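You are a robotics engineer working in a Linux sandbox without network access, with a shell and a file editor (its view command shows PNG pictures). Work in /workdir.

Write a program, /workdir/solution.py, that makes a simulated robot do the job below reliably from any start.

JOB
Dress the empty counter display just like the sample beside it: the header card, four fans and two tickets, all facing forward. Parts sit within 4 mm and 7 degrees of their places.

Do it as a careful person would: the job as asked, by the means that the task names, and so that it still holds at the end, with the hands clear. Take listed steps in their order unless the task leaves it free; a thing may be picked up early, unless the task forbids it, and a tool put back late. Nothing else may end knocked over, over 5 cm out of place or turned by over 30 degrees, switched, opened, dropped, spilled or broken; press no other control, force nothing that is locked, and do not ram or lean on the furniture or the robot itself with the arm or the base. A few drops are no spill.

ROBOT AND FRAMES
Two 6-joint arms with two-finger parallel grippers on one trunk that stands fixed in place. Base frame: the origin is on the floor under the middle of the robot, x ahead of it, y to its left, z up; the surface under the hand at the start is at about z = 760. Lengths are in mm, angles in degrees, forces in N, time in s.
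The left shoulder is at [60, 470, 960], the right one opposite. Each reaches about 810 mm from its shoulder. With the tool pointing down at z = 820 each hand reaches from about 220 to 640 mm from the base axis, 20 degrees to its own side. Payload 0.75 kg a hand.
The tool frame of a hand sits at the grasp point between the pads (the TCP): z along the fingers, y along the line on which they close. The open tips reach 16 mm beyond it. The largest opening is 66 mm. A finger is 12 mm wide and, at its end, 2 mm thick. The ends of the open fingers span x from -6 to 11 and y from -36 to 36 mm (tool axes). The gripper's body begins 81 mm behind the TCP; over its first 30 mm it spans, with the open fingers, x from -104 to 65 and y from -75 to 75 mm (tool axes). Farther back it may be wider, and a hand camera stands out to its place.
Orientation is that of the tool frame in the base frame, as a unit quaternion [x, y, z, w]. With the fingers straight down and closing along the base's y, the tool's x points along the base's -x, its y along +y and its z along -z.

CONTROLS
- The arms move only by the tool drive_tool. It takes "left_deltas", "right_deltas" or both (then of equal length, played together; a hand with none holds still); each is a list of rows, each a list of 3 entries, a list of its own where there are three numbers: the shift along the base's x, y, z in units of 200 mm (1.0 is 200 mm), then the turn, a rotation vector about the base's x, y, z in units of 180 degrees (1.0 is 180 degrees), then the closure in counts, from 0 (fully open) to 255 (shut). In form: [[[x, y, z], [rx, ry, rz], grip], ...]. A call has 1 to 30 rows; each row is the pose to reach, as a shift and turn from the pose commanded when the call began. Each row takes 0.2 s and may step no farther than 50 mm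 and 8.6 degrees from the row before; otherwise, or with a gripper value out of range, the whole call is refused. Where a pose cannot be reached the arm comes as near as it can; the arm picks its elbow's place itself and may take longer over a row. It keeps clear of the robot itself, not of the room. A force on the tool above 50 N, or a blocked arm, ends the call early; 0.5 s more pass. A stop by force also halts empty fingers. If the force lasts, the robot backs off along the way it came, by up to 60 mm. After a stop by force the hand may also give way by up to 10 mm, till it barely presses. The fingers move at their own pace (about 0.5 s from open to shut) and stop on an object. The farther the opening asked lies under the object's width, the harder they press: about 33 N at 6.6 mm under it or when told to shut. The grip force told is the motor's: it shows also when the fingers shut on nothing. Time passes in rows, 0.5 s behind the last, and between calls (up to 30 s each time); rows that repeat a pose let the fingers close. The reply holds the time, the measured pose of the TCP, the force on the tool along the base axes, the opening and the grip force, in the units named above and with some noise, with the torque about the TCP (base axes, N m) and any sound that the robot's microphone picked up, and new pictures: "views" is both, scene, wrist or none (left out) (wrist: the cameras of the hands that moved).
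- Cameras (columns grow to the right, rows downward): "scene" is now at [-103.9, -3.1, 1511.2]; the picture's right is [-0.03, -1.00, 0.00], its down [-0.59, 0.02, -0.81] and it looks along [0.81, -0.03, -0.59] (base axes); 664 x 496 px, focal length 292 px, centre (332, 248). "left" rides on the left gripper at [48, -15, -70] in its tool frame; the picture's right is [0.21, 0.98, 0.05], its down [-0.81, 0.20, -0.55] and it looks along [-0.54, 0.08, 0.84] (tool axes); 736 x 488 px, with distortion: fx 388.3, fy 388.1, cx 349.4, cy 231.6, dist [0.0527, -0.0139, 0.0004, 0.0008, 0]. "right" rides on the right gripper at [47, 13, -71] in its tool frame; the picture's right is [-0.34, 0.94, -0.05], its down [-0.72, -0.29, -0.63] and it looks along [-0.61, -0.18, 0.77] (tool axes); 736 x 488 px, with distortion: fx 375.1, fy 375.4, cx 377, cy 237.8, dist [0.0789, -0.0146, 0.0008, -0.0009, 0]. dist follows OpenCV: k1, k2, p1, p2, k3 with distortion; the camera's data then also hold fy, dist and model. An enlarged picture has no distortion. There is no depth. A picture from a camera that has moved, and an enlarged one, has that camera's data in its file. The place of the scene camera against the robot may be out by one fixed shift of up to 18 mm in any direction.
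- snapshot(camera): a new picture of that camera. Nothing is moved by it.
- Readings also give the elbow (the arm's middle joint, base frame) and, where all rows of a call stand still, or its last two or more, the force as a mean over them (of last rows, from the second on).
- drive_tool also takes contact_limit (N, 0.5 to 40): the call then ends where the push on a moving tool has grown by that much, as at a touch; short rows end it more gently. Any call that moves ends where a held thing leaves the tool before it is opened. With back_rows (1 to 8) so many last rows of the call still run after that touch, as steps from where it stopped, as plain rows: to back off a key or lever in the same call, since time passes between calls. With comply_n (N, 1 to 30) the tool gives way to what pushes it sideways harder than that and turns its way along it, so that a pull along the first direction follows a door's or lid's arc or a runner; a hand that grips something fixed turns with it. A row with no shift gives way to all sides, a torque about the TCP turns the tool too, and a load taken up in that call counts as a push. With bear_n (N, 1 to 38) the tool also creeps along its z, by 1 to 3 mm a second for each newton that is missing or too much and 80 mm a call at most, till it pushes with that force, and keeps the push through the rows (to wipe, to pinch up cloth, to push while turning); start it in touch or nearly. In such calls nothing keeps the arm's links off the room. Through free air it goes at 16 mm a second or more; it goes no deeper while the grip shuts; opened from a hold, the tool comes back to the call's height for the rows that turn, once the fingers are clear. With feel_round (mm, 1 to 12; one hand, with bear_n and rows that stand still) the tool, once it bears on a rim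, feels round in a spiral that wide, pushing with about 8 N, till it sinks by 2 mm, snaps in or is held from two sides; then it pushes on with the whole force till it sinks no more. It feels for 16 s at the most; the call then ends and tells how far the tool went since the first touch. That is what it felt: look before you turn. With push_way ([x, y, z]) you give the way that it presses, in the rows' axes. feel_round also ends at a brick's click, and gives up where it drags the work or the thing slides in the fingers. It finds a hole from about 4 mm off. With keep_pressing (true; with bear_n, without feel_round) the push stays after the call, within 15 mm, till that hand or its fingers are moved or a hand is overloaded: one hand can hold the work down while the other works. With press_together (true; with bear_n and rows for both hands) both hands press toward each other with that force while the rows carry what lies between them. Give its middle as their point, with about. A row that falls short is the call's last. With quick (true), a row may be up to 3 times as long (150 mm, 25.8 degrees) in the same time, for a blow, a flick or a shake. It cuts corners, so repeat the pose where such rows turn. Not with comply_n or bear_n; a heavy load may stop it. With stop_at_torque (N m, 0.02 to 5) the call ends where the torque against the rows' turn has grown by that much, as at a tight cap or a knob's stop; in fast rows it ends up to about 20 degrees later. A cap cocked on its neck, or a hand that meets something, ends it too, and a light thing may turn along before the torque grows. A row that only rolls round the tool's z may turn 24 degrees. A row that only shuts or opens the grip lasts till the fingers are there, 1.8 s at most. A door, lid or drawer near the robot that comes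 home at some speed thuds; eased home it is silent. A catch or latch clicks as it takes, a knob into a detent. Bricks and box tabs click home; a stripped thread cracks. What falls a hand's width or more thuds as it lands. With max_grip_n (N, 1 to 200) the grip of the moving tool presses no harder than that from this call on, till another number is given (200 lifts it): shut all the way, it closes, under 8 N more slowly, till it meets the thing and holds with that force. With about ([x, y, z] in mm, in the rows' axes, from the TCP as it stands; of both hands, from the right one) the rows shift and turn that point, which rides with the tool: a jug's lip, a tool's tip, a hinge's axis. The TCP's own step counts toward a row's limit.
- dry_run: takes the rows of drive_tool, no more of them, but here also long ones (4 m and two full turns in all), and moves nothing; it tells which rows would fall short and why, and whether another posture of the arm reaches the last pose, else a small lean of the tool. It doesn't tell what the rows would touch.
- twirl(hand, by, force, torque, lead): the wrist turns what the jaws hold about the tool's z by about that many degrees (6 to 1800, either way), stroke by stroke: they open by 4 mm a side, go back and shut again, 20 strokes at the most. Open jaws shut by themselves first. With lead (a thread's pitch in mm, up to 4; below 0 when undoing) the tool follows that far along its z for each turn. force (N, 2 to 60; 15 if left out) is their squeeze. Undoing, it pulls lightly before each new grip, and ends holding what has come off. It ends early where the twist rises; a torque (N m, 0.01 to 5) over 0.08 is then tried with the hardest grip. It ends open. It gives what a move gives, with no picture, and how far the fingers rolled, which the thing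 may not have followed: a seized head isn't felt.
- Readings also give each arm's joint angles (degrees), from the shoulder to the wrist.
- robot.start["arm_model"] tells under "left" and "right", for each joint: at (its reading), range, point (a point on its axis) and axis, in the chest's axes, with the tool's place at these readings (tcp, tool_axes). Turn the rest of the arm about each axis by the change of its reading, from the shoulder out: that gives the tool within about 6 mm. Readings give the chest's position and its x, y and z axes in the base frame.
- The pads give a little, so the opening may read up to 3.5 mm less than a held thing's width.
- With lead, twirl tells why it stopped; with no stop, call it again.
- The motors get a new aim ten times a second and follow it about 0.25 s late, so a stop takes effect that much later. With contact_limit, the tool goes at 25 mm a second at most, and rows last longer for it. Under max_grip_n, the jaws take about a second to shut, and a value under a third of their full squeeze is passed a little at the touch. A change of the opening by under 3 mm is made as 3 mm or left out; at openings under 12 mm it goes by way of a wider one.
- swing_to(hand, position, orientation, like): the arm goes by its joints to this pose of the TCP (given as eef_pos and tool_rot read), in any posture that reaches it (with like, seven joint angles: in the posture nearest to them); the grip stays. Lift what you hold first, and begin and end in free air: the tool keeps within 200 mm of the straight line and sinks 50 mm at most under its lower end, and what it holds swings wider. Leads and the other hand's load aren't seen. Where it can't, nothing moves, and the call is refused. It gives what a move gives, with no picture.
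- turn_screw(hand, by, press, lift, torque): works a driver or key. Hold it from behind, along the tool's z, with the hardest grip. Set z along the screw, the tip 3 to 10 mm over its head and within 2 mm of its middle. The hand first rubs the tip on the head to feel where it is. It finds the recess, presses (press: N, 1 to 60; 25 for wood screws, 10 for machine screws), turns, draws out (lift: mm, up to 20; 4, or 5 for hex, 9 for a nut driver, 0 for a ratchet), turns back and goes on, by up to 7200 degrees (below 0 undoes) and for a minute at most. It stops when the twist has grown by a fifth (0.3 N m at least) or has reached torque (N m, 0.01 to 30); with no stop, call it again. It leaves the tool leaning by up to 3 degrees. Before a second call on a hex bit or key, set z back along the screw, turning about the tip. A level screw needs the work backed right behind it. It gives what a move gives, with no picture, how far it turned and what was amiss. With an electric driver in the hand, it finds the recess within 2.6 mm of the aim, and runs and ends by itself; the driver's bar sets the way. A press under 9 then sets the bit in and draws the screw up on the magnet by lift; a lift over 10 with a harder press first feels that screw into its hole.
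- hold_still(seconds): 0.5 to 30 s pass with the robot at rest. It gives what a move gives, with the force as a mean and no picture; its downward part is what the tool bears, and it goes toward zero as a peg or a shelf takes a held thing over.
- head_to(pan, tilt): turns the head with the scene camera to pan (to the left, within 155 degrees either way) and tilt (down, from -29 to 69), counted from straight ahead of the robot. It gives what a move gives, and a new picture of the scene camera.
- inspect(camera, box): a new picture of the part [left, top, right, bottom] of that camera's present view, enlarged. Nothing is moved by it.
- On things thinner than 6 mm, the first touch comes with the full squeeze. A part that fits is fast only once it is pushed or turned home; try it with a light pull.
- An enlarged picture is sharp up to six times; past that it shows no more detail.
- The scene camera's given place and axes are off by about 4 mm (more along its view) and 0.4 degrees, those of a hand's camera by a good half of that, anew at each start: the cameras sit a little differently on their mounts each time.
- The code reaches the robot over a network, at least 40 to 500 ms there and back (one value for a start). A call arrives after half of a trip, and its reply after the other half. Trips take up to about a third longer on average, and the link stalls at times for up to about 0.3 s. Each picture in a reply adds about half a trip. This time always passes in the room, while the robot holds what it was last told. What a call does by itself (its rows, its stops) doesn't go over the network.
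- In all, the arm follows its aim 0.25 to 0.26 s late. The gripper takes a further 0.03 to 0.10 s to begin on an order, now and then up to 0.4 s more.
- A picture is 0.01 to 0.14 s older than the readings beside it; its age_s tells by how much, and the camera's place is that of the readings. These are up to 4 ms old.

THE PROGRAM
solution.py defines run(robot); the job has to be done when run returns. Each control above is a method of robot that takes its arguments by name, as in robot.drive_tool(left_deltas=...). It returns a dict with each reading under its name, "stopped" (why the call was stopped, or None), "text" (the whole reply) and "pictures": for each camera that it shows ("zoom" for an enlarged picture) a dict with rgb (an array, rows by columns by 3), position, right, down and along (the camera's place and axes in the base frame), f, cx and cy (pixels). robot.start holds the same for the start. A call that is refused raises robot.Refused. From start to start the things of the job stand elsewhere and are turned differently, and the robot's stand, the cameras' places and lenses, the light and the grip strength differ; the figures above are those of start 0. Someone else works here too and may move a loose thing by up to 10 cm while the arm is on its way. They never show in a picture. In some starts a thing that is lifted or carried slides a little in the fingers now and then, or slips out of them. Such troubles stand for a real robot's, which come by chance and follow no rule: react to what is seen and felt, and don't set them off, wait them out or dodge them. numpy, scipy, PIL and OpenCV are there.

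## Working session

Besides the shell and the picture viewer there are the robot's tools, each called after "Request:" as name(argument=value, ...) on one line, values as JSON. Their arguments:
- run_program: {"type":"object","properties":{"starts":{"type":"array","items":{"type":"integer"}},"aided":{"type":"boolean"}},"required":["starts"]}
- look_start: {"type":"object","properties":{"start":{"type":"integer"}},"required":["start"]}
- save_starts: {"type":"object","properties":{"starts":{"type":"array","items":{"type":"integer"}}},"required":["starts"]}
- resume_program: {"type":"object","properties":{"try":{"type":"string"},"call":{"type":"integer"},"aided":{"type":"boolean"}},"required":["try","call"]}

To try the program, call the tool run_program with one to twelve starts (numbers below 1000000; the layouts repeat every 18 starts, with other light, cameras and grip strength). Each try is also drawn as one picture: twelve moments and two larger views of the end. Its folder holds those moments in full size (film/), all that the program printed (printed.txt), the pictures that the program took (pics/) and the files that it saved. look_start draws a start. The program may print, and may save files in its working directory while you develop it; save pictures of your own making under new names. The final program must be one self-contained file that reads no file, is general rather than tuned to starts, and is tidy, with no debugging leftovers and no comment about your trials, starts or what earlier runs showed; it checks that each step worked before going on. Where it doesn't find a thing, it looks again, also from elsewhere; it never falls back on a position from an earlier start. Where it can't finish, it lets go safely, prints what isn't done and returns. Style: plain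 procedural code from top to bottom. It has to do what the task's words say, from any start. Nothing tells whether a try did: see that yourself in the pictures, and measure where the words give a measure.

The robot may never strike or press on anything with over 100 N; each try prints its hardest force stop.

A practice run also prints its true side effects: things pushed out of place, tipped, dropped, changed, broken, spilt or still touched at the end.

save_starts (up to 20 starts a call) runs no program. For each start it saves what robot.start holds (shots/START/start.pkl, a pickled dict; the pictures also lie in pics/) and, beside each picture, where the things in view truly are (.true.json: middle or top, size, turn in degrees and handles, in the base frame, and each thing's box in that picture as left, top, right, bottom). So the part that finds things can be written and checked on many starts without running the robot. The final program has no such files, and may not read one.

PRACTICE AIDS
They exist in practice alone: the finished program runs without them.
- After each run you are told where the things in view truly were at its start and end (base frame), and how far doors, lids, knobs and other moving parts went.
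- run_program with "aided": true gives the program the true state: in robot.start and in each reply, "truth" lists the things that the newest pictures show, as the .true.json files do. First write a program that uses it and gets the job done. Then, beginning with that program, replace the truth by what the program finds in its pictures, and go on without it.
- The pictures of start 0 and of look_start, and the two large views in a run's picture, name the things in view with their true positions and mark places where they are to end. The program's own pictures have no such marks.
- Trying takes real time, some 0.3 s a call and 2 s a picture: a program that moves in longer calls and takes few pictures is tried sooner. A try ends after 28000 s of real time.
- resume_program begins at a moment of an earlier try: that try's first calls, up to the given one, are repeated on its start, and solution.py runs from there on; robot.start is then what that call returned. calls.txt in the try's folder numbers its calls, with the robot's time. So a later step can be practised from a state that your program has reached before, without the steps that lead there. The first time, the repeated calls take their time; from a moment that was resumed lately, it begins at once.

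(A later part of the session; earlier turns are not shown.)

```bash
cd /workdir && wc -l src/*.py && cat build.py && cat dev/go.py && cat dev/ed.py && cat src/e_motion.py
```

```text
  130 src/a_geometry.py
  129 src/b_shapes.py
  245 src/c_edges.py
   93 src/d_room.py
  207 src/e_motion.py
  158 src/f_sight.py
  193 src/g_survey.py
  235 src/h_plan.py
  282 src/i_hands.py
   87 src/j_stock.py
   98 src/k_run.py
 1857 total
import sys,glob,re
# build.py [final | extra files...]
final=sys.argv[1:]==['final']
s=''.join(open(f).read() for f in sorted(glob.glob('/workdir/src/*.py')))
if final: s=''.join(l for l in s.splitlines(True) if not l.rstrip().endswith('#D')).rstrip()+'\n'
else: s+=''.join(open(f).read() for f in ['/workdir/dev/z_debug.py']+sys.argv[1:])
open('/workdir/solution.py','w').write(s); compile(s,'solution.py','exec'); print(len(s.splitlines()),'lines')
run=guarded(run)
import re
def sub(f,a,b,n=1):
    p='/workdir/src/'+f+'.py' if '/' not in f else f; s=open(p).read(); assert s.count(a)>=1,(f,a); assert n!=1 or s.count(a)==1,(f,a,s.count(a)); open(p,'w').write(s.replace(a,b))
def fn(f,name,new):
    p='/workdir/src/'+f+'.py' if '/' not in f else f; s=open(p).read(); m=re.search(r'^def %s\(.*?(?=^\S|\Z)'%name,s,re.S|re.M); assert m,(f,name)
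    open(p,'w').write(s[:m.start()]+(new.strip('\n')+'\n\n\n' if new.strip() else '')+s[m.end():])
# ---------------------------------------------------------------- moving the arms

PARK = {hand: np.radians([SIDE[hand] * 30, -45, 110, 0, 100, 0]) for hand in HANDS}
PLAY = np.radians([0.08, 1.18, 0.3, 0.1, 0.17, 0.08])
SLACK_AFTER_TRAVEL, SLACK_AFTER_LOOK = 0.6, 0.15
WIDE_OPEN = 66.0


def joints(hand):
    """The arm's true joint angles: its readings with the calibration and the latest correction by sight."""
    return W['q'][hand] + W['offset'][hand] + W['trim'][hand]


def tool(hand):
    return forward(hand, joints(hand))


def tool_as_read(hand):
    return pose(Rotation.from_quat(W['reading'][hand + '_tool_rot']).as_matrix(), W['reading'][hand + '_eef_pos'])


def note(reply):
    W['reading'] = reply
    for hand in HANDS:
        W['q'][hand] = inverse(hand, tool_as_read(hand))
        if W['held'][hand]:
            W['frames'][W['held'][hand]] = tool(hand) @ W['in hand'][hand]


def drive(hand, aims, **options):
    """Send the motors' aim through a list of joint angles, in one row or more for each."""
    steps = [W['aim'][hand]]
    for aim in aims:
        way = forward(hand, np.linspace(steps[-1], aim, 9))
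        distance, angle = 8 * np.max([apart(A, B) for A, B in zip(way, way[1:])], axis=0)
        count = int(max(distance / 35, angle / 7.5, np.degrees(np.abs(aim - steps[-1]).max()) / 9)) + 1
        steps += list(np.linspace(steps[-1], aim, count + 1)[1:])
    for first in range(1, len(steps), 30):
        start = forward(hand, W['aim'][hand])
        rows = [[((T[:3, 3] - start[:3, 3]) / 200).tolist(), (untwist(T @ inv(start))[3:] / 180).tolist(), W['grip'][hand]]
                for T in forward(hand, steps[first:first + 30])]
        reply = W['robot'].drive_tool(**{hand + '_deltas': rows}, **options)
        note(reply)
        W['aim'][hand] = steps[first:first + 30][-1]
        if reply['stopped'] or 'out of reach' in reply['text']:
            W['aim'][hand] = W['q'][hand]
            log('STOP', reply['stopped'], [l for l in reply['text'].split('\n') if 'out of reach' in l])  #D
            raise Setback(reply['stopped'] or f'the {hand} arm fell short')


def follow(hand, path, free=True):
    """Move through true joint angles.

    A joint only moves once its aim leads it by enough to beat friction and weight.  That lead is kept for
    each joint and direction, added to the aim and, in free air, corrected by where the joint comes to rest.
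    """
    wanted = np.array([joints(hand), *path]) - W['offset'][hand] - W['trim'][hand]
    lead, aims = W['lead'][hand], []
    for before, after in zip(wanted, wanted[1:]):
        side = (after > before).astype(int), np.arange(6)
        if not aims:
            aims.append(before + lead[side])
        aims.append(after + lead[side])
    drive(hand, aims + aims[-1:])
    trace(hand, wanted, lead)  #D
    missed = np.clip(wanted[-1] - W['q'][hand], -0.02, 0.02) * free
    lead += [0.6, 0.85, 0.6, 0.5, 0.5, 0.5] * missed


def follow_frames(hand, frames, free=True):
    """Move the tool through frames that lie close together."""
    path = inverse(hand, np.array(frames))
    if joint_room(path).min() < -4 or np.abs(np.diff([joints(hand), *path], axis=0)).max() > 0.6:
        raise Setback(f'the {hand} arm cannot reach that far')
    follow(hand, path, free)


def glide(hand, T, pace=15.0, free=True):
    """Move the tool along a straight line, by at most pace mm a row."""
    start = tool(hand)
    distance, angle = apart(start, T)
    shares = np.linspace(0, 1, int(max(distance / pace, angle / 4)) + 2)[1:]
    follow_frames(hand, [between(start, T, t) for t in shares], free)


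def settle(hand, T, within=1.5, tries=3):
    """Move the tool to a frame, and correct till it is there."""
    for _ in range(tries):
        distance, angle = apart(tool(hand), T)
        if distance < within and angle < within / 2:
            break
        glide(hand, T)


def standing():
    """The frames of the things that no hand holds."""
    return {name: T for name, T in W['frames'].items() if name not in W['held'].values()}


def whole_arm(hand):
    return arm_balls(hand, joints(hand), hand_balls(hand))


def gap_around(hand, q):
    """The least gap between an arm at joint angles q, with what it holds, and all else."""
    balls = arm_balls(hand, q, hand_balls(hand))
    return np.minimum(gap_to_room(balls, standing()), gap_between(balls, whole_arm(OTHER[hand])))


def route(hand, goal, margin, care):
    """Joint angles through which the arm gets to a goal, or None.

    It keeps a margin from all else, except near both ends; with less care than 1 it makes do with less.
    """
    start = joints(hand)
    ends = np.array([start, goal])
    end_gaps, end_tools = gap_around(hand, ends), forward(hand, ends)

    def clear(q):
        away = norm(forward(hand, q)[:, None, :3, 3] - end_tools[:, :3, 3], axis=2)
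        return gap_around(hand, q) >= np.minimum((end_gaps - 7 + care * (4 + 0.15 * away)).min(1), care * margin + 4)

    random = np.random.default_rng(int(100 * care))
    nodes = [inverse(hand, shift(*-aside * unit(T[:2, 3] - SHOULDER[hand][:2]), up) @ T @ shift(0, 0, -back)) for T in end_tools
             for up, back, aside in itertools.product((0, 60, 130, 220), (0, 50, 120), (0, 50)) if up or back or aside]
    nodes += [PARK[hand]] + [start + t * (goal - start) + np.radians(random.normal([0, -20, 0, 0, 0, 0], [20, 20, 20, 30, 20, 30]))
                             for t in random.random(90)]
    nodes = np.array(nodes)
    nodes = np.concatenate([ends, nodes[(joint_room(nodes) > 0) & clear(nodes)]])
    lengths = norm((nodes[:, None] - nodes) * [1, 1, 1, 0.6, 0.6, 0.5], axis=2) + 0.3
    checked = np.zeros(lengths.shape, bool)
    for _ in range(500):
        after = dijkstra(lengths, indices=1, return_predecessors=True)[1]
        if after[0] < 0:
            break
        chain = [0]
        while chain[-1] != 1:
            chain.append(after[chain[-1]])
        for i, j in zip(chain, chain[1:]):
            if not checked[i, j] and not clear(np.linspace(nodes[i], nodes[j], int(lengths[i, j] * 30))).all():
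                lengths[i, j] = lengths[j, i] = 0
                break
            checked[i, j] = True
        else:
            return nodes[chain[1:]]
    return None


def travel(hand, goal, margin=22.0):
    """Move through free air to true joint angles."""
    for care in (1, 0.5, 0.2):
        path = route(hand, goal, margin, care)
        if path is not None:
            break
        log('no route', hand, care)  #D
    else:
        raise Setback(f'the {hand} arm finds no free way')
    for q in path[:-1]:
        follow(hand, [q])
    W['trim'][hand], W['slack'][hand] = np.zeros(6), SLACK_AFTER_TRAVEL
    follow(hand, path[-1:])


def roomy_place(hand, T):
    """A tool frame near T, and joined to it by a straight way, that leaves room for the arm's errors."""
    offsets = np.array([np.zeros(3)] + [d * unit(v) for d in (15, 35, 60) for v in itertools.product((-1, 0, 1), repeat=3) if any(v)])
    q = inverse(hand, np.array([[shift(*offset * t) @ T for t in (0.25, 0.5, 0.75, 1)] for offset in offsets]))
    gaps = np.array([gap_around(hand, way) for way in q])
    usable = (joint_room(q).min(1) >= min(joint_room(q[0, 0]), 2)) & (gaps.min(1) > min(gaps[0, 0], 10) - 2)
    return shift(*offsets[np.where(usable, np.minimum(gaps[:, -1], 24) - 0.1 * norm(offsets, axis=1), -np.inf).argmax()]) @ T


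def approach(hand, T):
    travel(hand, inverse(hand, roomy_place(hand, T)))


def park(hand):
    if np.abs(joints(hand) - PARK[hand]).max() > np.radians(12):
        travel(hand, PARK[hand])


def park_both():
    for hand in sorted(HANDS, key=lambda hand: -gap_to_room(whole_arm(hand), standing())):
        park(hand)


def set_opening(hand, opening, **options):
    """Open or shut the fingers; returns the opening reached."""
    W['grip'][hand] = int(round(255 * (1 - min(opening, WIDE_OPEN) / WIDE_OPEN)))
    drive(hand, [W['aim'][hand]] * 2, **options)
    return W['reading'][hand + '_grip_width']


def clear_the_view():
    """Lift both hands and draw them back, before anything is known of the bench."""
    for hand in HANDS:
        T = tool(hand)
        T[2, 3] = max(T[2, 3], 1100)
        while joint_room(inverse(hand, T)) < 0 and norm((T[:3, 3] - SHOULDER[hand])[:2]) > 200:
            T[:2, 3] += 5 * unit((SHOULDER[hand] - T[:3, 3])[:2])
        follow(hand, [inverse(hand, T)])
        follow(hand, [PARK[hand]])
        T = forward(hand, W['aim'][hand])
        note(W['robot'].swing_to(hand=hand, position=T[:3, 3].tolist(),
                                 orientation=Rotation.from_matrix(T[:3, :3]).as_quat().tolist()))
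```

```bash
cd /workdir && cat src/i_hands.py
```

```text
# ---------------------------------------------------------------- taking, passing and seating parts

DIP = {'card': 1.5, 'fan': 0.0, 'ticket': 6.0}
SWAY = {'card': 3.0, 'fan': 1.5, 'ticket': 1.5}


def search_reach(view):
    """How many pixels from its expected place a thing may show in a hand view."""
    return 20 + 60 * view['slack']


def look(hand, names):
    """Measure things against a hand with its camera; the first of them has to be where it is thought to be."""
    view = hand_view(hand)
    align(view, names, search_reach(view), (-2, 0, 2), (-8, 0, 8))
    seen = adjust([view], dict.fromkeys(names, 1.5))
    W['slack'][hand] = SLACK_AFTER_LOOK
    if share_seen(seen, names[0]) < 0.35:
        W['trim'][hand] = view['expected trim']
        raise Setback(f'the {names[0]} is not where it was')


def track(hand, own, views):
    """Roughly bring a held part onto its images in outside views, by pivoting it and shifting the hand."""
    name, reach = W['held'][hand], 4 + 24 * own['slack']
    offsets = np.array(list(itertools.product(np.linspace(-reach, reach, 25), repeat=3)))
    lines = [(view, thinned(line, 160)) for view in views for line in outlines(view, [name]).values()]
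    trials = []
    for pivot in np.arange(-24, 25, 2):
        H = shift(*PINCH) @ turn('y', pivot) @ shift(*-PINCH) @ W['in hand'][hand]
        scores = -8 * (norm(offsets, axis=1) / reach) ** 2 - abs(pivot) ** 0.5
        for view, line in lines:
            camera = inv(camera_frame(view))
            T = camera @ tool(hand) @ H @ scaled(W['size'])
            centre = apply(T, line['points']).mean(0)
            fits = fit_map(view, T, line, min(1.2 * reach * view['f'] / max(centre[2], 1), 75), 3)
            moves = pixels(view, centre + offsets @ camera[:3, :3].T) - pixels(view, centre)
            scores += len(line['points']) * map_coordinates(fits, moves.T[::-1] / 3 + len(fits) // 2, order=1)
        trials.append((scores.max(), offsets[scores.argmax()], H))
    _, offset, W['in hand'][hand] = max(trials, key=lambda trial: trial[0])
    log('  track', offset, round(_), np.argmax([t[0] for t in trials]) * 2 - 24)  #D
    W['trim'][hand] = own['trim'] = own['trim'] + inverse(hand, shift(*offset) @ tool(hand)) - joints(hand)
    W['frames'][name] = tool(hand) @ W['in hand'][hand]


def still_holds(hand):
    return W['held'][hand] and W['reading'][hand + '_grip_width'] > 0.3 * W['width held'][hand]


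def check_hold(hand):
    """Make sure that a hand still holds its part, and measure how the part sits in it."""
    name = W['held'][hand]
    before = W['in hand'][hand]  #D
    views = [hand_view(hand), scene_view(corners(name, W['frames'][name]))]
    track(hand, views[0], views[1:])
    seen = adjust(views, {name: 3}, ((16, 12, 9, 6), (6, 4, 3), (3, 2, 2)))
    log('hold', hand, name, W['reading'][hand + '_grip_width'], untwist(shift(*-PINCH) @ W['in hand'][hand] @ inv(before) @ shift(*PINCH)))  #D
    if share_seen(seen) < 0.3 or not still_holds(hand):
        raise Setback(f'the {name} has slipped')


def squared(H):
    """A part's frame in the tool, as the shutting pads square and centre it."""
    normal = max(np.concatenate([H[:3, :3].T, -H[:3, :3].T]), key=lambda axis: axis[1])
    H = shift(*PINCH) @ twist(np.r_[0, 0, 0, np.degrees(np.cross(normal, [0, 1, 0]))]) @ shift(*-PINCH) @ H
    H[1, 3] = 0
    return H


def gripped_at(name):
    """The frame in which the pads will have a thing: a thin part in a groove is set midway between its walls."""
    T = W['frames'][name]
    if name in FANS or name not in standing() or T[2, 2] < 0.9:
        return T
    return T @ shift(0, 0, 8) @ turn('x', np.clip(-np.degrees(T[2, 1]), -2, 2)) @ shift(0, 0, -8)


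def grasp(hand, names, G, width, aside=0.0):
    """Bring a hand to grip G on the first of the named things, looking at them on the way, and shut it."""
    name = names[0]
    set_opening(hand, width + SPARE_OPENING[kind(name)])
    approach(hand, W['frames'][name] @ shift(0, -aside, 0) @ G @ shift(0, 0, -STAND_OFF))
    for _ in range(3):
        look(hand, names)
        before = gripped_at(name) @ G @ shift(0, 0, 15 - STAND_OFF)
        log('before', untwist(inv(before) @ tool(hand)))  #D
        if apart(tool(hand), before)[0] < 4:
            break
        settle(hand, before, 2.5)
    W['release'][hand], goal = width + RELEASE[kind(name)], gripped_at(name) @ G
    settle(hand, goal)
    log('at', untwist(inv(goal) @ tool(hand)))  #D
    if apart(tool(hand), goal)[0] > 7:
        raise Setback(f'the {hand} hand is held up on its way to the {name}')
    opening = set_opening(hand, 0)
    log('shut', opening, round(width, 1))  #D
    if not max(0.3 * width, width - 5) < opening < width + 5:
        raise Setback(f'the {hand} hand missed the {name}')


def hold(hand, name, width):
    W['held'][hand], W['width held'][hand] = name, width
    W['in hand'][hand] = squared(inv(tool(hand)) @ W['frames'][name])


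def take(hand, name, G, width):
    grasp(hand, [name] + [base for base in BASES if name in riders(base)], G, width)
    hold(hand, name, width)
    glide(hand, shift(0, 0, LIFT) @ tool(hand), 8, free=False)
    check_hold(hand)


def let_go(hand):
    """Open the fingers a little and draw them straight back."""
    opening, W['release'][hand], W['held'][hand] = W['release'][hand], None, None
    set_opening(hand, max(opening, W['reading'][hand + '_grip_width'] + 4 * (W['grip'][hand] == 255)))
    glide(hand, tool(hand) @ shift(0, 0, -STAND_OFF), 10)


def hand_over(giver, G, width, place):
    name, taker = W['held'][giver], OTHER[giver]
    travel(giver, inverse(giver, place @ inv(W['in hand'][giver])))
    check_hold(giver)
    grasp(taker, [name], G, width, 0 if name in FANS else 40)
    hold(taker, name, width)
    let_go(giver)
    park(giver)
    check_hold(taker)


def draw(base, hand, i, T):
    """Slide the plinth or the rest to a frame, holding it by a pair of its walls."""
    G, widths, _ = grips(base)
    grasp(hand, [base], G[i], widths[i])
    grip, lead = inv(W['frames'][base]) @ tool(hand), W['lead'][hand].copy()
    for _ in range(2):
        glide(hand, T @ grip, 4)
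    log('drawn', untwist(inv(T @ grip) @ tool(hand)))  #D
    W['lead'][hand], W['frames'] = lead, with_base_at(base, T)
    drive(hand, [W['q'][hand] + lead.mean(0)])
    let_go(hand)


def off_seat(name):
    """How far a part's foot is from its seat (mm), and how it is turned against it (degrees)."""
    return untwist(inv(seat(name)) @ W['frames'][name])


def sight_lines(marks, eyes):
    """Points along the lines from each eye to each mark, as balls of no size."""
    points = marks[:, None] + np.linspace(0.03, 0.8, 24)[:, None] * (eyes[:, None, None] - marks[:, None])
    return np.concatenate([points, np.zeros(points.shape[:-1] + (1,))], -1)


def viewpoint(hand, poses):
    """Joint angles at which the free arm's camera sees a seat from the side, while a hand goes through the tool frames."""
    name, watcher, random = W['held'][hand], OTHER[hand], np.random.default_rng(2)
    half, depth, place = BLOCKS[kind(name)][0][1], SEAT_DEPTH[kind(name)], seat(name)
    marks = apply(place @ scaled(W['size']), [(x, -14 if name in FANS else 0, depth + z) for x in (-half, 0, half) for z in (3, 15, 30)])
    busy = arm_balls(hand, inverse(hand, np.array(poses)), gripper_balls(W['reading'][hand + '_grip_width']))
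    bearing, slope, distance, roll = random.uniform([-2.1, 0.3, 200 + half / 2, -180], [2.1, 1.8, 400, 180], (900, 4)).T
    ways = np.array([unit(way) for way in zip(np.sin(bearing), np.cos(bearing), -slope)])
    q = inverse(watcher, np.array([aimed_at(watcher, marks.mean(0), *aim) for aim in zip(ways @ place[:3, :3].T, distance, roll)]))
    costs = (shortfall(joint_room(q), 20, 6, 0.5) + distance / 150 + np.abs(roll) / 200 + 0.2 * norm(q - PARK[watcher], axis=1)
             + (6 if name == 'card' else 2) * np.abs(np.abs(ways[:, 1]) - 0.25) + (ways[:, 1] < 0))
    from_head = sight_lines(marks[1::3], camera_frame(W['wide view'])[None, :3, 3]).reshape(-1, 4)
    rows = np.argsort(costs)[:300]
    balls = arm_balls(watcher, q[rows], gripper_balls(WIDE_OPEN))
    rays = sight_lines(marks, (forward(watcher, q[rows]) @ W['on tool'][watcher])[:, :3, 3])
    hidden = (gap_to_room(rays, standing()) < 0) | np.array([gap_between(ray, busy[-1]) < 3 for ray in rays])
    busy = np.concatenate([*busy, whole_arm(hand)])
    gaps = np.minimum(gap_to_room(balls, {**W['frames'], name: place}), [gap_between(b, busy) for b in balls])
    costs[rows] += 5 * hidden.mean(1) + shortfall(gaps, 60, 25, 1) + (gap_between(balls, from_head) < 20)
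    log('viewpoint', costs.min().round(1), ways[costs.argmin()], distance[costs.argmin()].round(), roll[costs.argmin()].round())  #D
    return q[costs.argmin()] if np.isfinite(costs.min()) else PARK[watcher]


def watch(hand):
    """Measure a held part against the plinth with all three cameras."""
    name = W['held'][hand]
    before = W['in hand'][hand]  #D
    own, other, scene = hand_view(hand), hand_view(OTHER[hand]), scene_view(corners(name, W['frames'][name]), 50)
    align(other, ['plinth'], search_reach(other))
    keep('watch', (hand, own, other, scene))  #D
    track(hand, own, [other, scene])
    seen = adjust([own, other, scene], {'plinth': 1, name: 2}, ((10, 8, 6, 4), (4, 3), (3, 2, 2)))
    W['slack'] = dict.fromkeys(HANDS, SLACK_AFTER_LOOK)
    log('watch', off_seat(name), untwist(shift(*-PINCH) @ W['in hand'][hand] @ inv(before) @ shift(*PINCH)))  #D
    for thing in ('plinth', name):
        if share_seen(seen, thing) < 0.4:
            raise Setback(f'the {thing} is not where it was')


def put(hand):
    """Line a held part up over its seat, feel it in with one corner first, lower it and let go."""
    name = W['held'][hand]
    half, depth, dip = BLOCKS[kind(name)][0][1] * W['size'], SEAT_DEPTH[kind(name)] * W['size'], DIP[kind(name)]

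    def at(end, x, y, z, tilt):
        """The tool frame that has the part's corner at one end so far outward of, behind and above its place at the rim."""
        return (seat(name) @ shift(end * (half + x), y, depth + z) @ turn('y', end * tilt) @ shift(-end * half, 0, 0)
                @ inv(W['in hand'][hand]))

    inset = 2.5 if dip else 0.0
    ends = inverse(hand, np.array([at(end, 0, 0, 0, dip) for end in (1, -1)]))
    end = (1, -1)[np.minimum(joint_room(ends), 1.5 * gap_to_room(arm_balls(hand, ends, gripper_balls(4)), standing())).argmax()]
    approach(hand, at(end, -inset, 0, 14, dip))
    set_opening(OTHER[hand], WIDE_OPEN)
    travel(OTHER[hand], viewpoint(hand, [tool(hand), at(end, 0, 0, -depth, 0) @ shift(0, 0, -STAND_OFF), at(end, 0, 0, 6, 0)]))
    for attempt in range(6):
        watch(hand)
        settle(hand, at(end, -inset, 0, 12, dip), 3)
        glide(hand, at(end, -inset, 0, 6, dip))
        watch(hand)
        settle(hand, at(end, -inset, 0, 4, dip), 1.2, 2)
        log('  line', off_seat(name))  #D
        rows = np.arange(1, 29)
        sway = np.interp(rows, [5, 12, 17, 22], [0, 1, 1, 0]) * np.sin(rows * np.pi / 3) * SWAY[kind(name)] * (1 + 0.3 * attempt)
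        follow_frames(hand, [at(end, *step) for step in zip(np.interp(rows, [15, 20, 24, 28], [-inset, 0.7 * inset, 0.7 * inset, 0]), sway,
                                                            np.interp(rows, [0, 4, 15, 20, 28], [4, 0, -4, -7, -12]),
                                                            np.interp(rows, [19, 27], [dip, 0]))], free=False)
        log('  in', off_seat(name))  #D
        watch(hand)
        if corners(name, inv(seat(name)) @ W['frames'][name])[:8:2, 2].max() < depth - 5:
            glide(hand, at(end, 0, 0, -depth, 0), 5, free=False)
            log('  down', off_seat(name))  #D
            let_go(hand)
            W['frames'][name] = seat(name)
            return
        glide(hand, shift(0, 0, 15) @ tool(hand), 8, free=False)
    raise Setback(f'the {name} does not go into its seat')


def lay_down(hand):
    """Put a held part on a free spot of the bench, as low as the hand can bring it."""
    name, balls = W['held'][hand], hand_balls(hand)
    frames = scattered(20000, [250, -450, 0], [600, 550, 0]) @ shift(*-middle(name)) @ inv(W['in hand'][hand])
    frames[:, 2, 3] = W['level'] + 3 - (frames[:, 2, :3] @ balls[:, :3].T - balls[:, 3]).min(1)
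    centres = (frames @ W['in hand'][hand])[:, :3] @ np.r_[middle(name), 1]
    costs = centres[:, 2] / 10 + over_the_edge(centres, 40 + norm(middle(name))) / 15
    rows = np.argsort(costs)[:1500]
    q = inverse(hand, np.stack([frames[rows], shift(0, 0, LIFT) @ frames[rows], frames[rows] @ shift(0, 0, -STAND_OFF)], 1))
    gaps = np.min([gap_to_thing(carried(frames[rows], balls), *thing) for thing in standing().items()], axis=0)
    costs = (costs[rows] + shortfall(joint_room(q).min(1), 20, 2, 3) + shortfall(gaps, 50, 10, 4)
             + shortfall(gap_to_room(arm_balls(hand, q[:, 0], balls), standing()), 2, 1, 1))
    if not np.isfinite(costs.min()):
        raise Setback(f'there is no free spot for the {name}')
    T = frames[rows[costs.argmin()]]
    approach(hand, shift(0, 0, LIFT) @ T)
    glide(hand, T, 6, free=False)
    let_go(hand)


def pick_up(name):
    G, widths, _ = grips(name)
    cost, hand, i, skew = best_pick(name, W['frames'])
    log('PICK', name, round(cost, 1), hand, describe(name, G[i]), skew)  #D
    if not np.isfinite(cost):
        raise Setback(f'there is no way to move the {name}')
    take(hand, name, skewed(name, G[i], skew), widths[i])
    return hand


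def carry_to_seat(hand):
    """Pass a held part on till a hand holds it suitably, and seat it."""
    name = W['held'][hand]
    G, widths, _ = grips(name)
    for _ in range(4):
        grip, width = inv(W['in hand'][hand]), W['width held'][hand]
        costs = pair_costs(name, grip, width) + costs_to_go(name, standing(), 1)[OTHER[hand]] + whim(name, len(G))
        if put_costs(name, hand, standing(), grip[None], np.array([width]))[0] < costs.min():
            return put(hand)
        places = ((i, meeting(name, hand, G[i])) for i in np.argsort(costs)[:12] if np.isfinite(costs[i]))
        i, place = next((pair for pair in places if pair[1] is not None), (None, None))
        if place is None:
            break
        log('PASS', name, round(costs[i], 1), describe(name, grip), describe(name, G[i]))  #D
        hand_over(hand, G[i], widths[i], place)
        hand = OTHER[hand]
    raise Setback(f'no hand gets a fit hold on the {name}')
```

```bash
cd /workdir && cat src/j_stock.py src/k_run.py
```

```text
# ---------------------------------------------------------------- keeping track of the things


def seated(name):
    off = off_seat(name)
    return norm(off[:3]) < 3.5 and norm(off[3:]) < 6


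def remeasure(name):
    """Measure a thing anew near its known place, with what stands on it.  Returns those that are not there."""
    group, old = [name] + (riders(name) if name in BASES else []), dict(W['frames'])
    view = scene_view(np.concatenate([corners(thing, old[thing]) for thing in group]), 30)
    centre = shift(*apply(old[name], middle(name)))
    try:
        find_near(name, view, [centre @ turn('z', a) @ inv(centre) @ old[name] for a in range(-12, 13, 2)], 20)
    except Setback:
        return group
    for thing in group[1:]:
        W['frames'][thing] = W['frames'][name] @ inv(old[name]) @ old[thing]
    seen = adjust([view], dict.fromkeys(group, 3))
    return [thing for thing in group if share_seen(seen, thing) < 0.4]


def find_in_seat(name):
    """Look for a part that has stuck high or askew in its seat."""
    half, depth = BLOCKS[kind(name)][0][1], SEAT_DEPTH[kind(name)]
    steepest = np.degrees(np.arctan(depth / (2 * half))) + 1
    frames = [seat(name) @ shift(0, 0, z) @ turn('y', a) for z in np.linspace(0, 1.3 * depth, 7) for a in np.linspace(-steepest, steepest, 15)]
    find_near(name, scene_view(corners(name, seat(name)), 50), [T @ shift(x, 0, 0) for T in frames for x in (-6, 0, 6)], 3)


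def ways_to_find(name):
    """The searches that may turn up a thing that is not where it was, likeliest first."""
    if name == 'plinth':
        return [lambda: find(name, bench_views())]
    if name == 'rest':
        return [lambda: (find('card', bench_views(), CARD_STANCES), find_rest_under_card()), lambda: find(name, bench_views())]
    ways = [lambda: find_in_seat(name)] if name in riders('plinth') else []
    if name in FANS:
        return ways + [lambda: find(name, bench_views(), FAN_STANCES[:1]), lambda: find(name, bench_views(), FAN_STANCES[1:])]
    if name in TICKETS:
        return ways + [lambda: find_on_rest(name, scene_view(corners('rest', W['frames']['rest']), 45))]
    return ways + [lambda: find(name, bench_views(), CARD_STANCES)]


def find_again(name):
    """Search for a thing, with the head turned in several ways.  A part that cannot be found is struck off."""
    old = dict(W['frames'])
    for angles in HEAD_ANGLES:
        turn_head(*angles)
        for search in [lambda: None] + ways_to_find(name):
            try:
                search()
                if name in BASES:
                    found, W['frames'] = W['frames'][name], old
                    W['frames'] = with_base_at(name, found)
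                if name not in remeasure(name):
                    W['home'][name] = W['frames'][name] @ inv(old[name]) @ W['home'][name]
                    return turn_head(*HEAD_ANGLES[0])
            except Setback:
                pass
            W['frames'] = dict(old)
    turn_head(*HEAD_ANGLES[0])
    if name == 'plinth':
        raise Setback('the plinth is not to be seen')
    if name in SEATS:
        print(f'The {name} is not to be seen.')
        del W['frames'][name]


def take_stock():
    """With both hands out of the way, check where everything is."""
    park_both()
    loose = [name for name in standing() if name in SEATS and not any(name in riders(base) for base in BASES)]
    for name in [*BASES, *loose]:
        missing = remeasure(name)
        if missing:  #D
            log('MISSING', missing)  #D
        if name in missing:
            find_again(name)
            missing = remeasure(name) if name in BASES else []
        for part in missing:
            find_again(part)
    log('STOCK', {n[0] + n[-1]: (norm(off_seat(n)[:3]).round(1), norm(off_seat(n)[3:]).round(1)) for n in riders('plinth')})  #D
    keep('stock', None); truth_log()  #D


# ---------------------------------------------------------------- the job

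MOST_FAILURES, MOST_DRAWS = 6, 3


def get_to_know_the_bench():
    for angles in HEAD_ANGLES * 2:
        turn_head(*angles)
        W['frames'] = {}
        try:
            views = survey()
        except Setback as setback:
            print(f'Looking again: {setback}.')
            continue
        calibrate(views)
        W['home'] = dict(W['frames'])
        return
    raise Setback('the things of the job were not all found')


def sort_out_the_hands():
    """After a setback: a hand that holds no part opens and backs off."""
    for hand in HANDS:
        if not still_holds(hand):
            W['held'][hand] = None
            try:
                if W['release'][hand]:
                    let_go(hand)
            except Setback as setback:
                print(f'Backing off: {setback}.')


def parts_left():
    return [name for name in SEATS if name not in standing() or not seated(name)]


def make_room(name, todo):
    """Draw the plinth or the rest a little nearer where the parts call for it.  Tells whether it did."""
    on_rest = riders('rest')
    next_up = [part for part in on_rest if (part == 'card') == (name == 'card')] or on_rest
    for base, parts in (('plinth', todo), ('rest', next_up)):
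        shove = better_place(base, parts) if W['draws'][base] < MOST_DRAWS else None
        if shove:
            W['draws'][base] += 1
            log('DRAG', shove[:2], untwist(inv(W['frames'][base]) @ shove[3]))  #D
            draw(*shove)
            return True
    return False


def dress_the_display():
    """Seat part after part; after each step all is checked by sight, and what did not work is done again."""
    name = None
    while True:
        take_stock()
        if name in parts_left():
            W['failures'][name] += 1
        todo = [part for part in parts_left() if part in W['frames'] and W['failures'][part] < MOST_FAILURES]
        hand = next((hand for hand in HANDS if W['held'][hand]), None)
        if not todo:
            return
        name = W['held'].get(hand) or best_order(todo)[0]
        if name not in todo:
            lay_down(hand)
            continue
        try:
            if not hand and make_room(name, todo):
                name = None
            else:
                carry_to_seat(hand or pick_up(name))
        except Setback as setback:
            print(f'Setback: {setback}.')
            log('SETBACK', setback)  #D
            keep('setback', None)  #D
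            sort_out_the_hands()


def leave_the_bench():
    sort_out_the_hands()
    for hand in HANDS:
        if W['held'][hand]:
            lay_down(hand)
    if 'sample' in W['frames']:
        park_both()


def run(robot):
    wake(robot)
    for steps in ([clear_the_view, get_to_know_the_bench, dress_the_display], [leave_the_bench]):
        try:
            for step in steps:
                step()
        except (Setback, robot.Refused) as setback:
            print(f'Stopped: {setback}.')
    left = parts_left()
    print('Not done: ' + ', '.join(left) + '.' if left else 'The display is dressed.')
```

```bash
cd /workdir && cat src/a_geometry.py src/b_shapes.py src/d_room.py
```

```text
"""Dress the empty counter display like the sample: header card, four fans and two tickets.

The things are found by fitting simple solid models to the edges in the pictures.  The arms are first
calibrated on what stands on the bench.  Each part is then taken by its faces, passed from hand to hand
where reach or grip call for it, lined up over its seat by sight, lowered, let go and checked.
Lengths are in mm.  A thing's own axes are x to the right, y to the back and z up, seen from its front.
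"""
import functools
import itertools
from collections import Counter

import cv2
import numpy as np
from scipy.ndimage import map_coordinates
from scipy.sparse.csgraph import dijkstra
from scipy.spatial import ConvexHull
from scipy.spatial.transform import Rotation

inv = np.linalg.inv
norm = np.linalg.norm

W = {}  # all that is known of the robot and the bench; filled by wake()


class Setback(Exception):
    """A step did not work out."""


# ---------------------------------------------------------------- frames and arm kinematics

HANDS = ('left', 'right')
OTHER = {'left': 'right', 'right': 'left'}
SIDE = {'left': 1.0, 'right': -1.0}
SHOULDER = {'left': np.array([60.0, 470.0, 960.0]), 'right': np.array([60.0, -470.0, 960.0])}
UPPER_ARM, FOREARM, WRIST_TO_TCP, BEND = 305.9, 300.0, 199.75, np.radians(11.23)
LIMITS = np.radians([[-120, 120], [-95, 65], [24, 162], [-166, 166], [12, 120], [-166, 166]])
TIP, PINCH = np.array([2.5, 0.0, 16.0]), np.array([2.5, 0.0, 12.0])


def unit(v):
    return np.asarray(v, float) / norm(v)


def pose(R, p):
    T = np.eye(4)
    T[:3, :3], T[:3, 3] = R, p
    return T


def shift(x, y, z):
    return pose(np.eye(3), [x, y, z])


def spin(axis, angle):
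    """Rotation matrices about a coordinate axis (0, 1 or 2), for angles in radians."""
    angle = np.asarray(angle, float)
    R = np.zeros(angle.shape + (3, 3))
    i, j = (axis + 1) % 3, (axis + 2) % 3
    R[..., axis, axis] = 1
    R[..., i, i] = R[..., j, j] = np.cos(angle)
    R[..., j, i] = np.sin(angle)
    R[..., i, j] = -R[..., j, i]
    return R


def turn(axis, degrees):
    return pose(spin('xyz'.index(axis), np.radians(degrees)), 0)


def twist(x):
    """The frame for a shift (mm) and a rotation vector (degrees)."""
    return pose(cv2.Rodrigues(np.radians(np.asarray(x[3:6], float)))[0], x[:3])


def untwist(T):
    return np.r_[T[:3, 3], np.degrees(Rotation.from_matrix(T[:3, :3]).as_rotvec())]


def scaled(s):
    return np.diag([s, s, s, 1.0])


def apply(T, points):
    return np.asarray(points, float) @ T[:3, :3].T + T[:3, 3]


def between(A, B, t):
    return A @ twist(t * untwist(inv(A) @ B))


def apart(A, B):
    """Distance (mm) and angle (degrees) between two frames."""
    d = untwist(inv(A) @ B)
    return norm(d[:3]), norm(d[3:])


def arm_frames(hand, q):
    """Elbow, wrist and tool frame for joint angles q, or for a whole array of them."""
    q = np.asarray(q, float)
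    R = spin(2, q[..., 0])
    elbow = SHOULDER[hand] + (R @ spin(1, q[..., 1] + BEND))[..., 2] * UPPER_ARM
    R = R @ spin(1, q[..., 1] + q[..., 2])
    wrist = elbow + R[..., 2] * FOREARM
    R = R @ spin(2, q[..., 3]) @ spin(1, q[..., 4]) @ spin(2, q[..., 5])
    T = np.zeros(q.shape[:-1] + (4, 4))
    T[..., :3, :3], T[..., :3, 3], T[..., 3, 3] = R, wrist + R[..., 2] * WRIST_TO_TCP, 1
    return elbow, wrist, T


def forward(hand, q):
    return arm_frames(hand, q)[2]


def inverse(hand, T):
    """Joint angles, elbow up, for one tool frame or an array of them."""
    w = T[..., :3, 3] - WRIST_TO_TCP * T[..., :3, 2] - SHOULDER[hand]
    fold = np.arccos(np.clip(((w ** 2).sum(-1) - UPPER_ARM ** 2 - FOREARM ** 2) / (2 * UPPER_ARM * FOREARM), -1, 1))
    waist = np.arctan2(w[..., 1], w[..., 0])
    lean = (np.arctan2(np.hypot(w[..., 0], w[..., 1]), w[..., 2])
            - np.arctan2(FOREARM * np.sin(fold), UPPER_ARM + FOREARM * np.cos(fold)))
    M = np.swapaxes(spin(2, waist) @ spin(1, lean + fold), -1, -2) @ T[..., :3, :3]
    return np.stack([waist, lean - BEND, fold + BEND, np.arctan2(M[..., 1, 2], M[..., 0, 2]),
                     np.arccos(np.clip(M[..., 2, 2], -1, 1)), np.arctan2(M[..., 2, 1], -M[..., 2, 0])], -1)


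def joint_room(q):
    """Degrees left to the nearest joint limit; below zero the pose is out of reach."""
    return np.degrees(np.minimum(q - LIMITS[:, 0], LIMITS[:, 1] - q).min(-1))


# ---------------------------------------------------------------- shapes of the things, at their nominal size

BENCH_COLOUR = (50, 70, 55)
FLOOR = 12.0
SEATS = {'card': shift(0, 44, FLOOR),
         'fan 1': shift(-99, -4, FLOOR), 'fan 2': shift(-33, -4, FLOOR),
         'fan 3': shift(33, -4, FLOOR), 'fan 4': shift(99, -4, FLOOR),
         'ticket 1': shift(-66, -37.9, FLOOR), 'ticket 2': shift(66, -37.9, FLOOR)}
SEAT_DEPTH = {'card': 28.0, 'fan': 28.0, 'ticket': 14.0}
BASES = ('plinth', 'rest')
FANS = [name for name in SEATS if name.startswith('fan')]
TICKETS = [name for name in SEATS if name.startswith('ticket')]


def kind(name):
    return name.split()[0]


def box(x0, x1, y0, y1, z0, z1):
    return np.array(list(itertools.product((x0, x1), (y0, y1), (z0, z1))), float)


def rounded(width, depth, radius, z):
    """The corners of a level rectangle with rounded corners."""
    return np.array([[sx * (width / 2 - radius) + radius * np.cos(a), sy * (depth / 2 - radius) + radius * np.sin(a), z]
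                     for k, (sx, sy) in enumerate([(1, 1), (-1, 1), (-1, -1), (1, -1)])
                     for a in np.linspace(k, k + 1, 3) * np.pi / 2])


def drum(profile, z, sides=32):
    """The corners of a round body along y, from its (radius, y) profile."""
    return np.array([[r * np.cos(a), y, z + r * np.sin(a)] for r, y in profile
                     for a in np.arange(sides) * 2 * np.pi / sides])


def solid(points, colour, lit=None):
    """A convex solid with the colour of its upright and of its upturned faces.  Without a colour it only hides."""
    points = np.array(points, float)
    hull = ConvexHull(points)
    planes = hull.equations
    edges = [np.delete(hull.simplices[i], k) for i in range(len(planes)) for k, j in enumerate(hull.neighbors[i])
             if j > i and planes[i, :3] @ planes[j, :3] < 0.999]
    colour = np.full(3, np.nan) if colour is None else np.array(colour, float)
    return {'points': points, 'edges': np.array(edges), 'colour': colour,
            'lit': np.minimum(1.4 * colour, 255) if lit is None else np.array(lit, float),
            'planes': planes[np.unique(np.round(planes, 3) + 0.0, axis=0, return_index=True)[1]]}


def moved(solids, T):
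    return [solid(apply(T, s['points']), s['colour'], s['lit']) for s in solids]


def plinth_shape():
    wall, rim = (165, 163, 155), (250, 250, 250)
    solids = [solid(box(-140, 140, -43.3, 55.2, 0, FLOOR), wall, (190, 188, 182)),
              solid(box(-140, 140, -55, -43.3, 0, 23.7), wall, rim),
              solid(box(-139.5, 139.5, -55.3, -55, 0.3, 23.4), (140, 50, 30))]
    for seat, outer, inner, thick, mouth, gap in (('card', 125.5, 121.2, 6.4, 3.25, 2.4),
                                                  ('ticket 1', 26.2, 23.4, 4.4, 2.3, 1.4),
                                                  ('ticket 2', 26.2, 23.4, 4.4, 2.3, 1.4)):
        top = SEAT_DEPTH[kind(seat)]
        for k in (1, -1):
            lead_in = [[x, k * y, z] for x in (-inner, inner)
                       for y, z in ((mouth, 0), (mouth, top), (gap, top - 1.6), (gap, 0))]
            solids += moved([solid(box(-inner, inner, k * mouth, k * thick, 0, top), wall, rim),
                             solid(box(k * inner, k * outer, -thick, thick, 0, top), wall, rim),
                             solid(lead_in, (90, 88, 85), rim)], SEATS[seat])
    for seat in FANS:
        for profile, colour in (([(0, 0), (0, 28), (3.1, 28), (3.1, 0)], wall),
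                                ([(3.1, 0), (3.1, 28), (5.1, 26), (5.1, 0)], (115, 113, 108))):
            rings = apply(SEATS[seat], [rounded(51.5 - 2 * d, 35.5 - 2 * d, 7.4 - d, z) for d, z in profile])
            solids += [solid(np.concatenate([rings[:, i], rings[:, i - 1]]), colour, rim) for i in range(12)]
        solids.append(solid(apply(SEATS[seat], box(-21, 21, -13, 13, 0, 0.2)), (115, 113, 108), (115, 113, 108)))
    return solids


def rest_shape():
    return [solid(box(*size), (110, 70, 35), (175, 120, 75)) for size in (
        (-110, 110, -55, 55, 0, 9.6), (-100, 100, 27.5, 37.5, 9.6, 33.8), (-100, 100, 42.5, 52.5, 9.6, 33.8),
        (-90, 90, -45, -39.7, 9.6, 21.8), (-90, 90, -36.9, -31.6, 9.6, 21.8))]


def card_shape():
    return [solid(box(-120, 120, -1.9, 2, 0, 235), (200, 190, 170)),
            solid(box(-120, 120, -2, -1.9, 183.3, 235), (215, 85, 35))]


def ticket_shape(colour):
    return [solid(box(-22.5, 22.5, -1, 1, 0, 42), colour)]


def fan_shape(colour):
    grey = (115, 115, 125)
    handle = [rounded(39.7 - 2 * d, 24 - 2 * d, 4.3, z) for d, z in ((1.7, 0), (0, 2), (0, 111.2), (2.2, 117.8))]
    return [solid(np.concatenate(handle), colour),
            solid(drum([(28, -20.9), (28, 27), (25.5, 29.5)], 145), colour),
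            solid(drum([(28, -20.9), (28, -28.2), (26.7, -29.5)], 145), grey),
            solid(drum([(22, -29.6), (22, -28.5)], 145, 24), (35, 30, 30)),
            solid(box(-19.95, 19.95, -7, 7, 9.8, 94.8), grey),
            solid(drum([(6, -12.3), (6, 0)], 74.6, 10), grey)]


def sample_shape():
    solids = plinth_shape() + moved(card_shape(), SEATS['card'])
    solids.append(solid(box(-75, 75, 44, 48, 240, 295), None))
    for seat in FANS:
        solids += moved(fan_shape((150, 145, 135))[1:4] + fan_shape(None)[:1], SEATS[seat])
    for seat in TICKETS:
        solids += moved(ticket_shape(None), SEATS[seat])
    return solids


def fingertips_shape(opening):
    tips = [solid([[x, k * (opening / 2 + y), z] for xs, ys, z in (((-1.3, 8.7), (0.06, 1.86), 15.8), ((-13.4, 16.5), (3.2, 15.3), -20.2))
                   for x in xs for y in ys], (0, 0, 0)) for k in (1, -1)]
    return tips + [solid(box(-16, 26, k * (opening / 2 - 3), k * (opening / 2 + 16), -23, -18), None) for k in (1, -1)]


def gripper_shape(opening):
    half = opening / 2
    parts = [box(-27, 37, -77, 77, -114, -82), box(-106, -30, -24, 24, -137, -79), box(38, 62, -24, 24, -84, -60),
             box(-35, 35, -38, 38, -230, -110)]
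    for k in (1, -1):
        parts += [box(-15, 37, k * (half + 1), k * (half + 24), -82, -48),
                  [[x, k * (half + y), z] for xs, ys, z in (((-4, 9.5), (-0.3, 3), 16.5), ((-25, 34), (2, 36), -81))
                   for x in xs for y in ys]]
    return [solid(points, None) for points in parts]


# ---------------------------------------------------------------- free room around the things

PLINTH_BLOCKS = [(-140, 140, -55, 55, 0, 12), (-140, 140, -55, -33, 0, 26), (-125, 125, -22, 14, 0, 40),
                 (-126, 126, 37, 51, 0, 40)]
BLOCKS = {'plinth': PLINTH_BLOCKS,
          'rest': [(-110, 110, -55, 55, 0, 10), (-100, 100, 27, 53, 0, 34), (-90, 90, -45, -31, 0, 22)],
          'card': [(-120, 120, -2, 2, 0, 235)],
          'ticket': [(-22.5, 22.5, -1, 1, 0, 42)],
          'fan': [(-20, 20, -12, 12, 0, 118), (-28, 28, -30, 30, 130, 160), (-19, 19, -30, 30, 118, 172)],
          'sample': PLINTH_BLOCKS + [(-127, 127, -34, 44, 125, 185), (-119, 119, -16, 44, 0, 130),
                                     (-89, 89, -39, -37, 0, 54), (-120, 120, 40, 48, 0, 247),
                                     (-75, 75, 40, 50, 240, 295)]}
SURROUNDINGS = {'cartons left of the sample': (-700, -165, -115, 100, 0, 265),
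                'bin behind the plinth': (0, 610, 104, 520, 0, 115),
                'post at the end of the bench': (865, 945, 130, 400, 0, 900)}
BENCH_EDGE = -255.0
OWN_BODY = [(-300, 195, -700, 700, 0, 840), (-40, 160, 370, 570, 0, 1010), (-40, 160, -570, -370, 0, 1010)]


def gripper_balls(opening):
    """Balls (x, y, z, radius) that fill the gripper, in the tool frame."""
    balls = [(x, y, -97, 17) for x in (-10, 20) for y in np.linspace(-58, 58, 7)]
    balls += [(x, y, z, 17) for x, z in ((-75, -97), (-90, -97), (-75, -120), (-90, -120), (-45, -125)) for y in (-7, 7)]
    balls += [(49, y, -73, 12) for y in (-12, 12)] + [(0, 0, z, 36) for z in (-135, -165, -200)]
    for s in (3, 8, 14, 20, 27, 35, 45, 56, 70):
        half = min(1 + 0.16 * s, 10)
        r = max(half, 2.5)
        balls += [(x, k * (opening / 2 + half), TIP[2] - s, r) for k in (1, -1)
                  for x in np.linspace(r - 4 - 0.145 * s, 9 + 0.28 * s - r, 3)]
    return np.array(balls)


def part_balls(name):
    """Balls that fill a part, in its own frame."""
    if kind(name) == 'fan':
        balls = [(x, 0, z, 14) for x in (-8, 8) for z in range(12, 118, 16)] + [(0, y, 145, 31) for y in (-10, 10)]
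    else:
        x0, x1, _, half, _, top = BLOCKS[kind(name)][0]
        count = 11 if name == 'card' else 5
        balls = [(x, 0, z, half) for x in np.linspace(x0, x1, count) for z in np.linspace(0, top, count)]
    return np.array(balls) * W['size']


def carried(T, balls):
    """Balls moved by one frame or by each of an array of frames."""
    centres = balls[:, :3] @ np.swapaxes(T[..., :3, :3], -1, -2) + T[..., None, :3, 3]
    return np.concatenate([centres, np.broadcast_to(balls[:, 3:], centres.shape[:-1] + (1,))], -1)


def arm_balls(hand, q, tool_balls):
    """Balls that fill forearm and tool at joint angles q, in the base frame."""
    elbow, wrist, T = arm_frames(hand, q)
    centres = elbow[..., None, :] + np.linspace(0, 0.88, 8)[:, None] * (wrist - elbow)[..., None, :]
    forearm = np.concatenate([centres, np.full(centres.shape[:-1] + (1,), 36.0)], -1)
    return np.concatenate([forearm, carried(T, tool_balls)], -2)


def hand_balls(hand):
    """Balls that fill a gripper as it is now and what it holds, in the tool frame."""
    balls = gripper_balls(W['reading'][hand + '_grip_width'])
    if W['held'][hand]:
        balls = np.concatenate([balls, carried(W['in hand'][hand], part_balls(W['held'][hand]))])
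    return balls


def gap_to_blocks(balls, T, blocks):
    """The least gap between balls and the blocks of a thing that stands at T."""
    local = np.moveaxis((balls[..., :3] - T[:3, 3]) @ T[:3, :3], -1, 0).astype(np.float32)
    nearest = np.inf
    for block in np.reshape(blocks, (-1, 3, 2)).tolist():
        beyond = [np.maximum(low - v, v - high) for v, (low, high) in zip(local, block)]
        inside = np.minimum(np.maximum.reduce(beyond), 0)
        nearest = np.minimum(nearest, np.sqrt(sum(np.maximum(d, 0) ** 2 for d in beyond)) + inside)
    return (nearest - balls[..., 3]).min(-1)


def gap_to_thing(balls, name, T):
    return gap_to_blocks(balls, T, np.array(BLOCKS[kind(name)]) * W['size'])


def gap_to_room(balls, frames):
    """The least gap between balls and the bench, its surroundings and the things at the given frames."""
    gaps = [(balls[..., 2] - balls[..., 3]).min(-1) - W['level'], gap_to_blocks(balls, np.eye(4), OWN_BODY),
            gap_to_blocks(balls, frames['sample'], list(SURROUNDINGS.values()))]
    return np.min(gaps + [gap_to_thing(balls, name, T) for name, T in frames.items()], axis=0)


def gap_between(a, b):
    """The least gap between balls a (one set or many) and balls b."""
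    squares = (a[..., :3] ** 2).sum(-1)[..., None] + (b[:, :3] ** 2).sum(-1) - 2 * a[..., :3] @ b[:, :3].T
    return (np.sqrt(np.maximum(squares, 0)) - a[..., 3:] - b[:, 3]).min((-1, -2))
```

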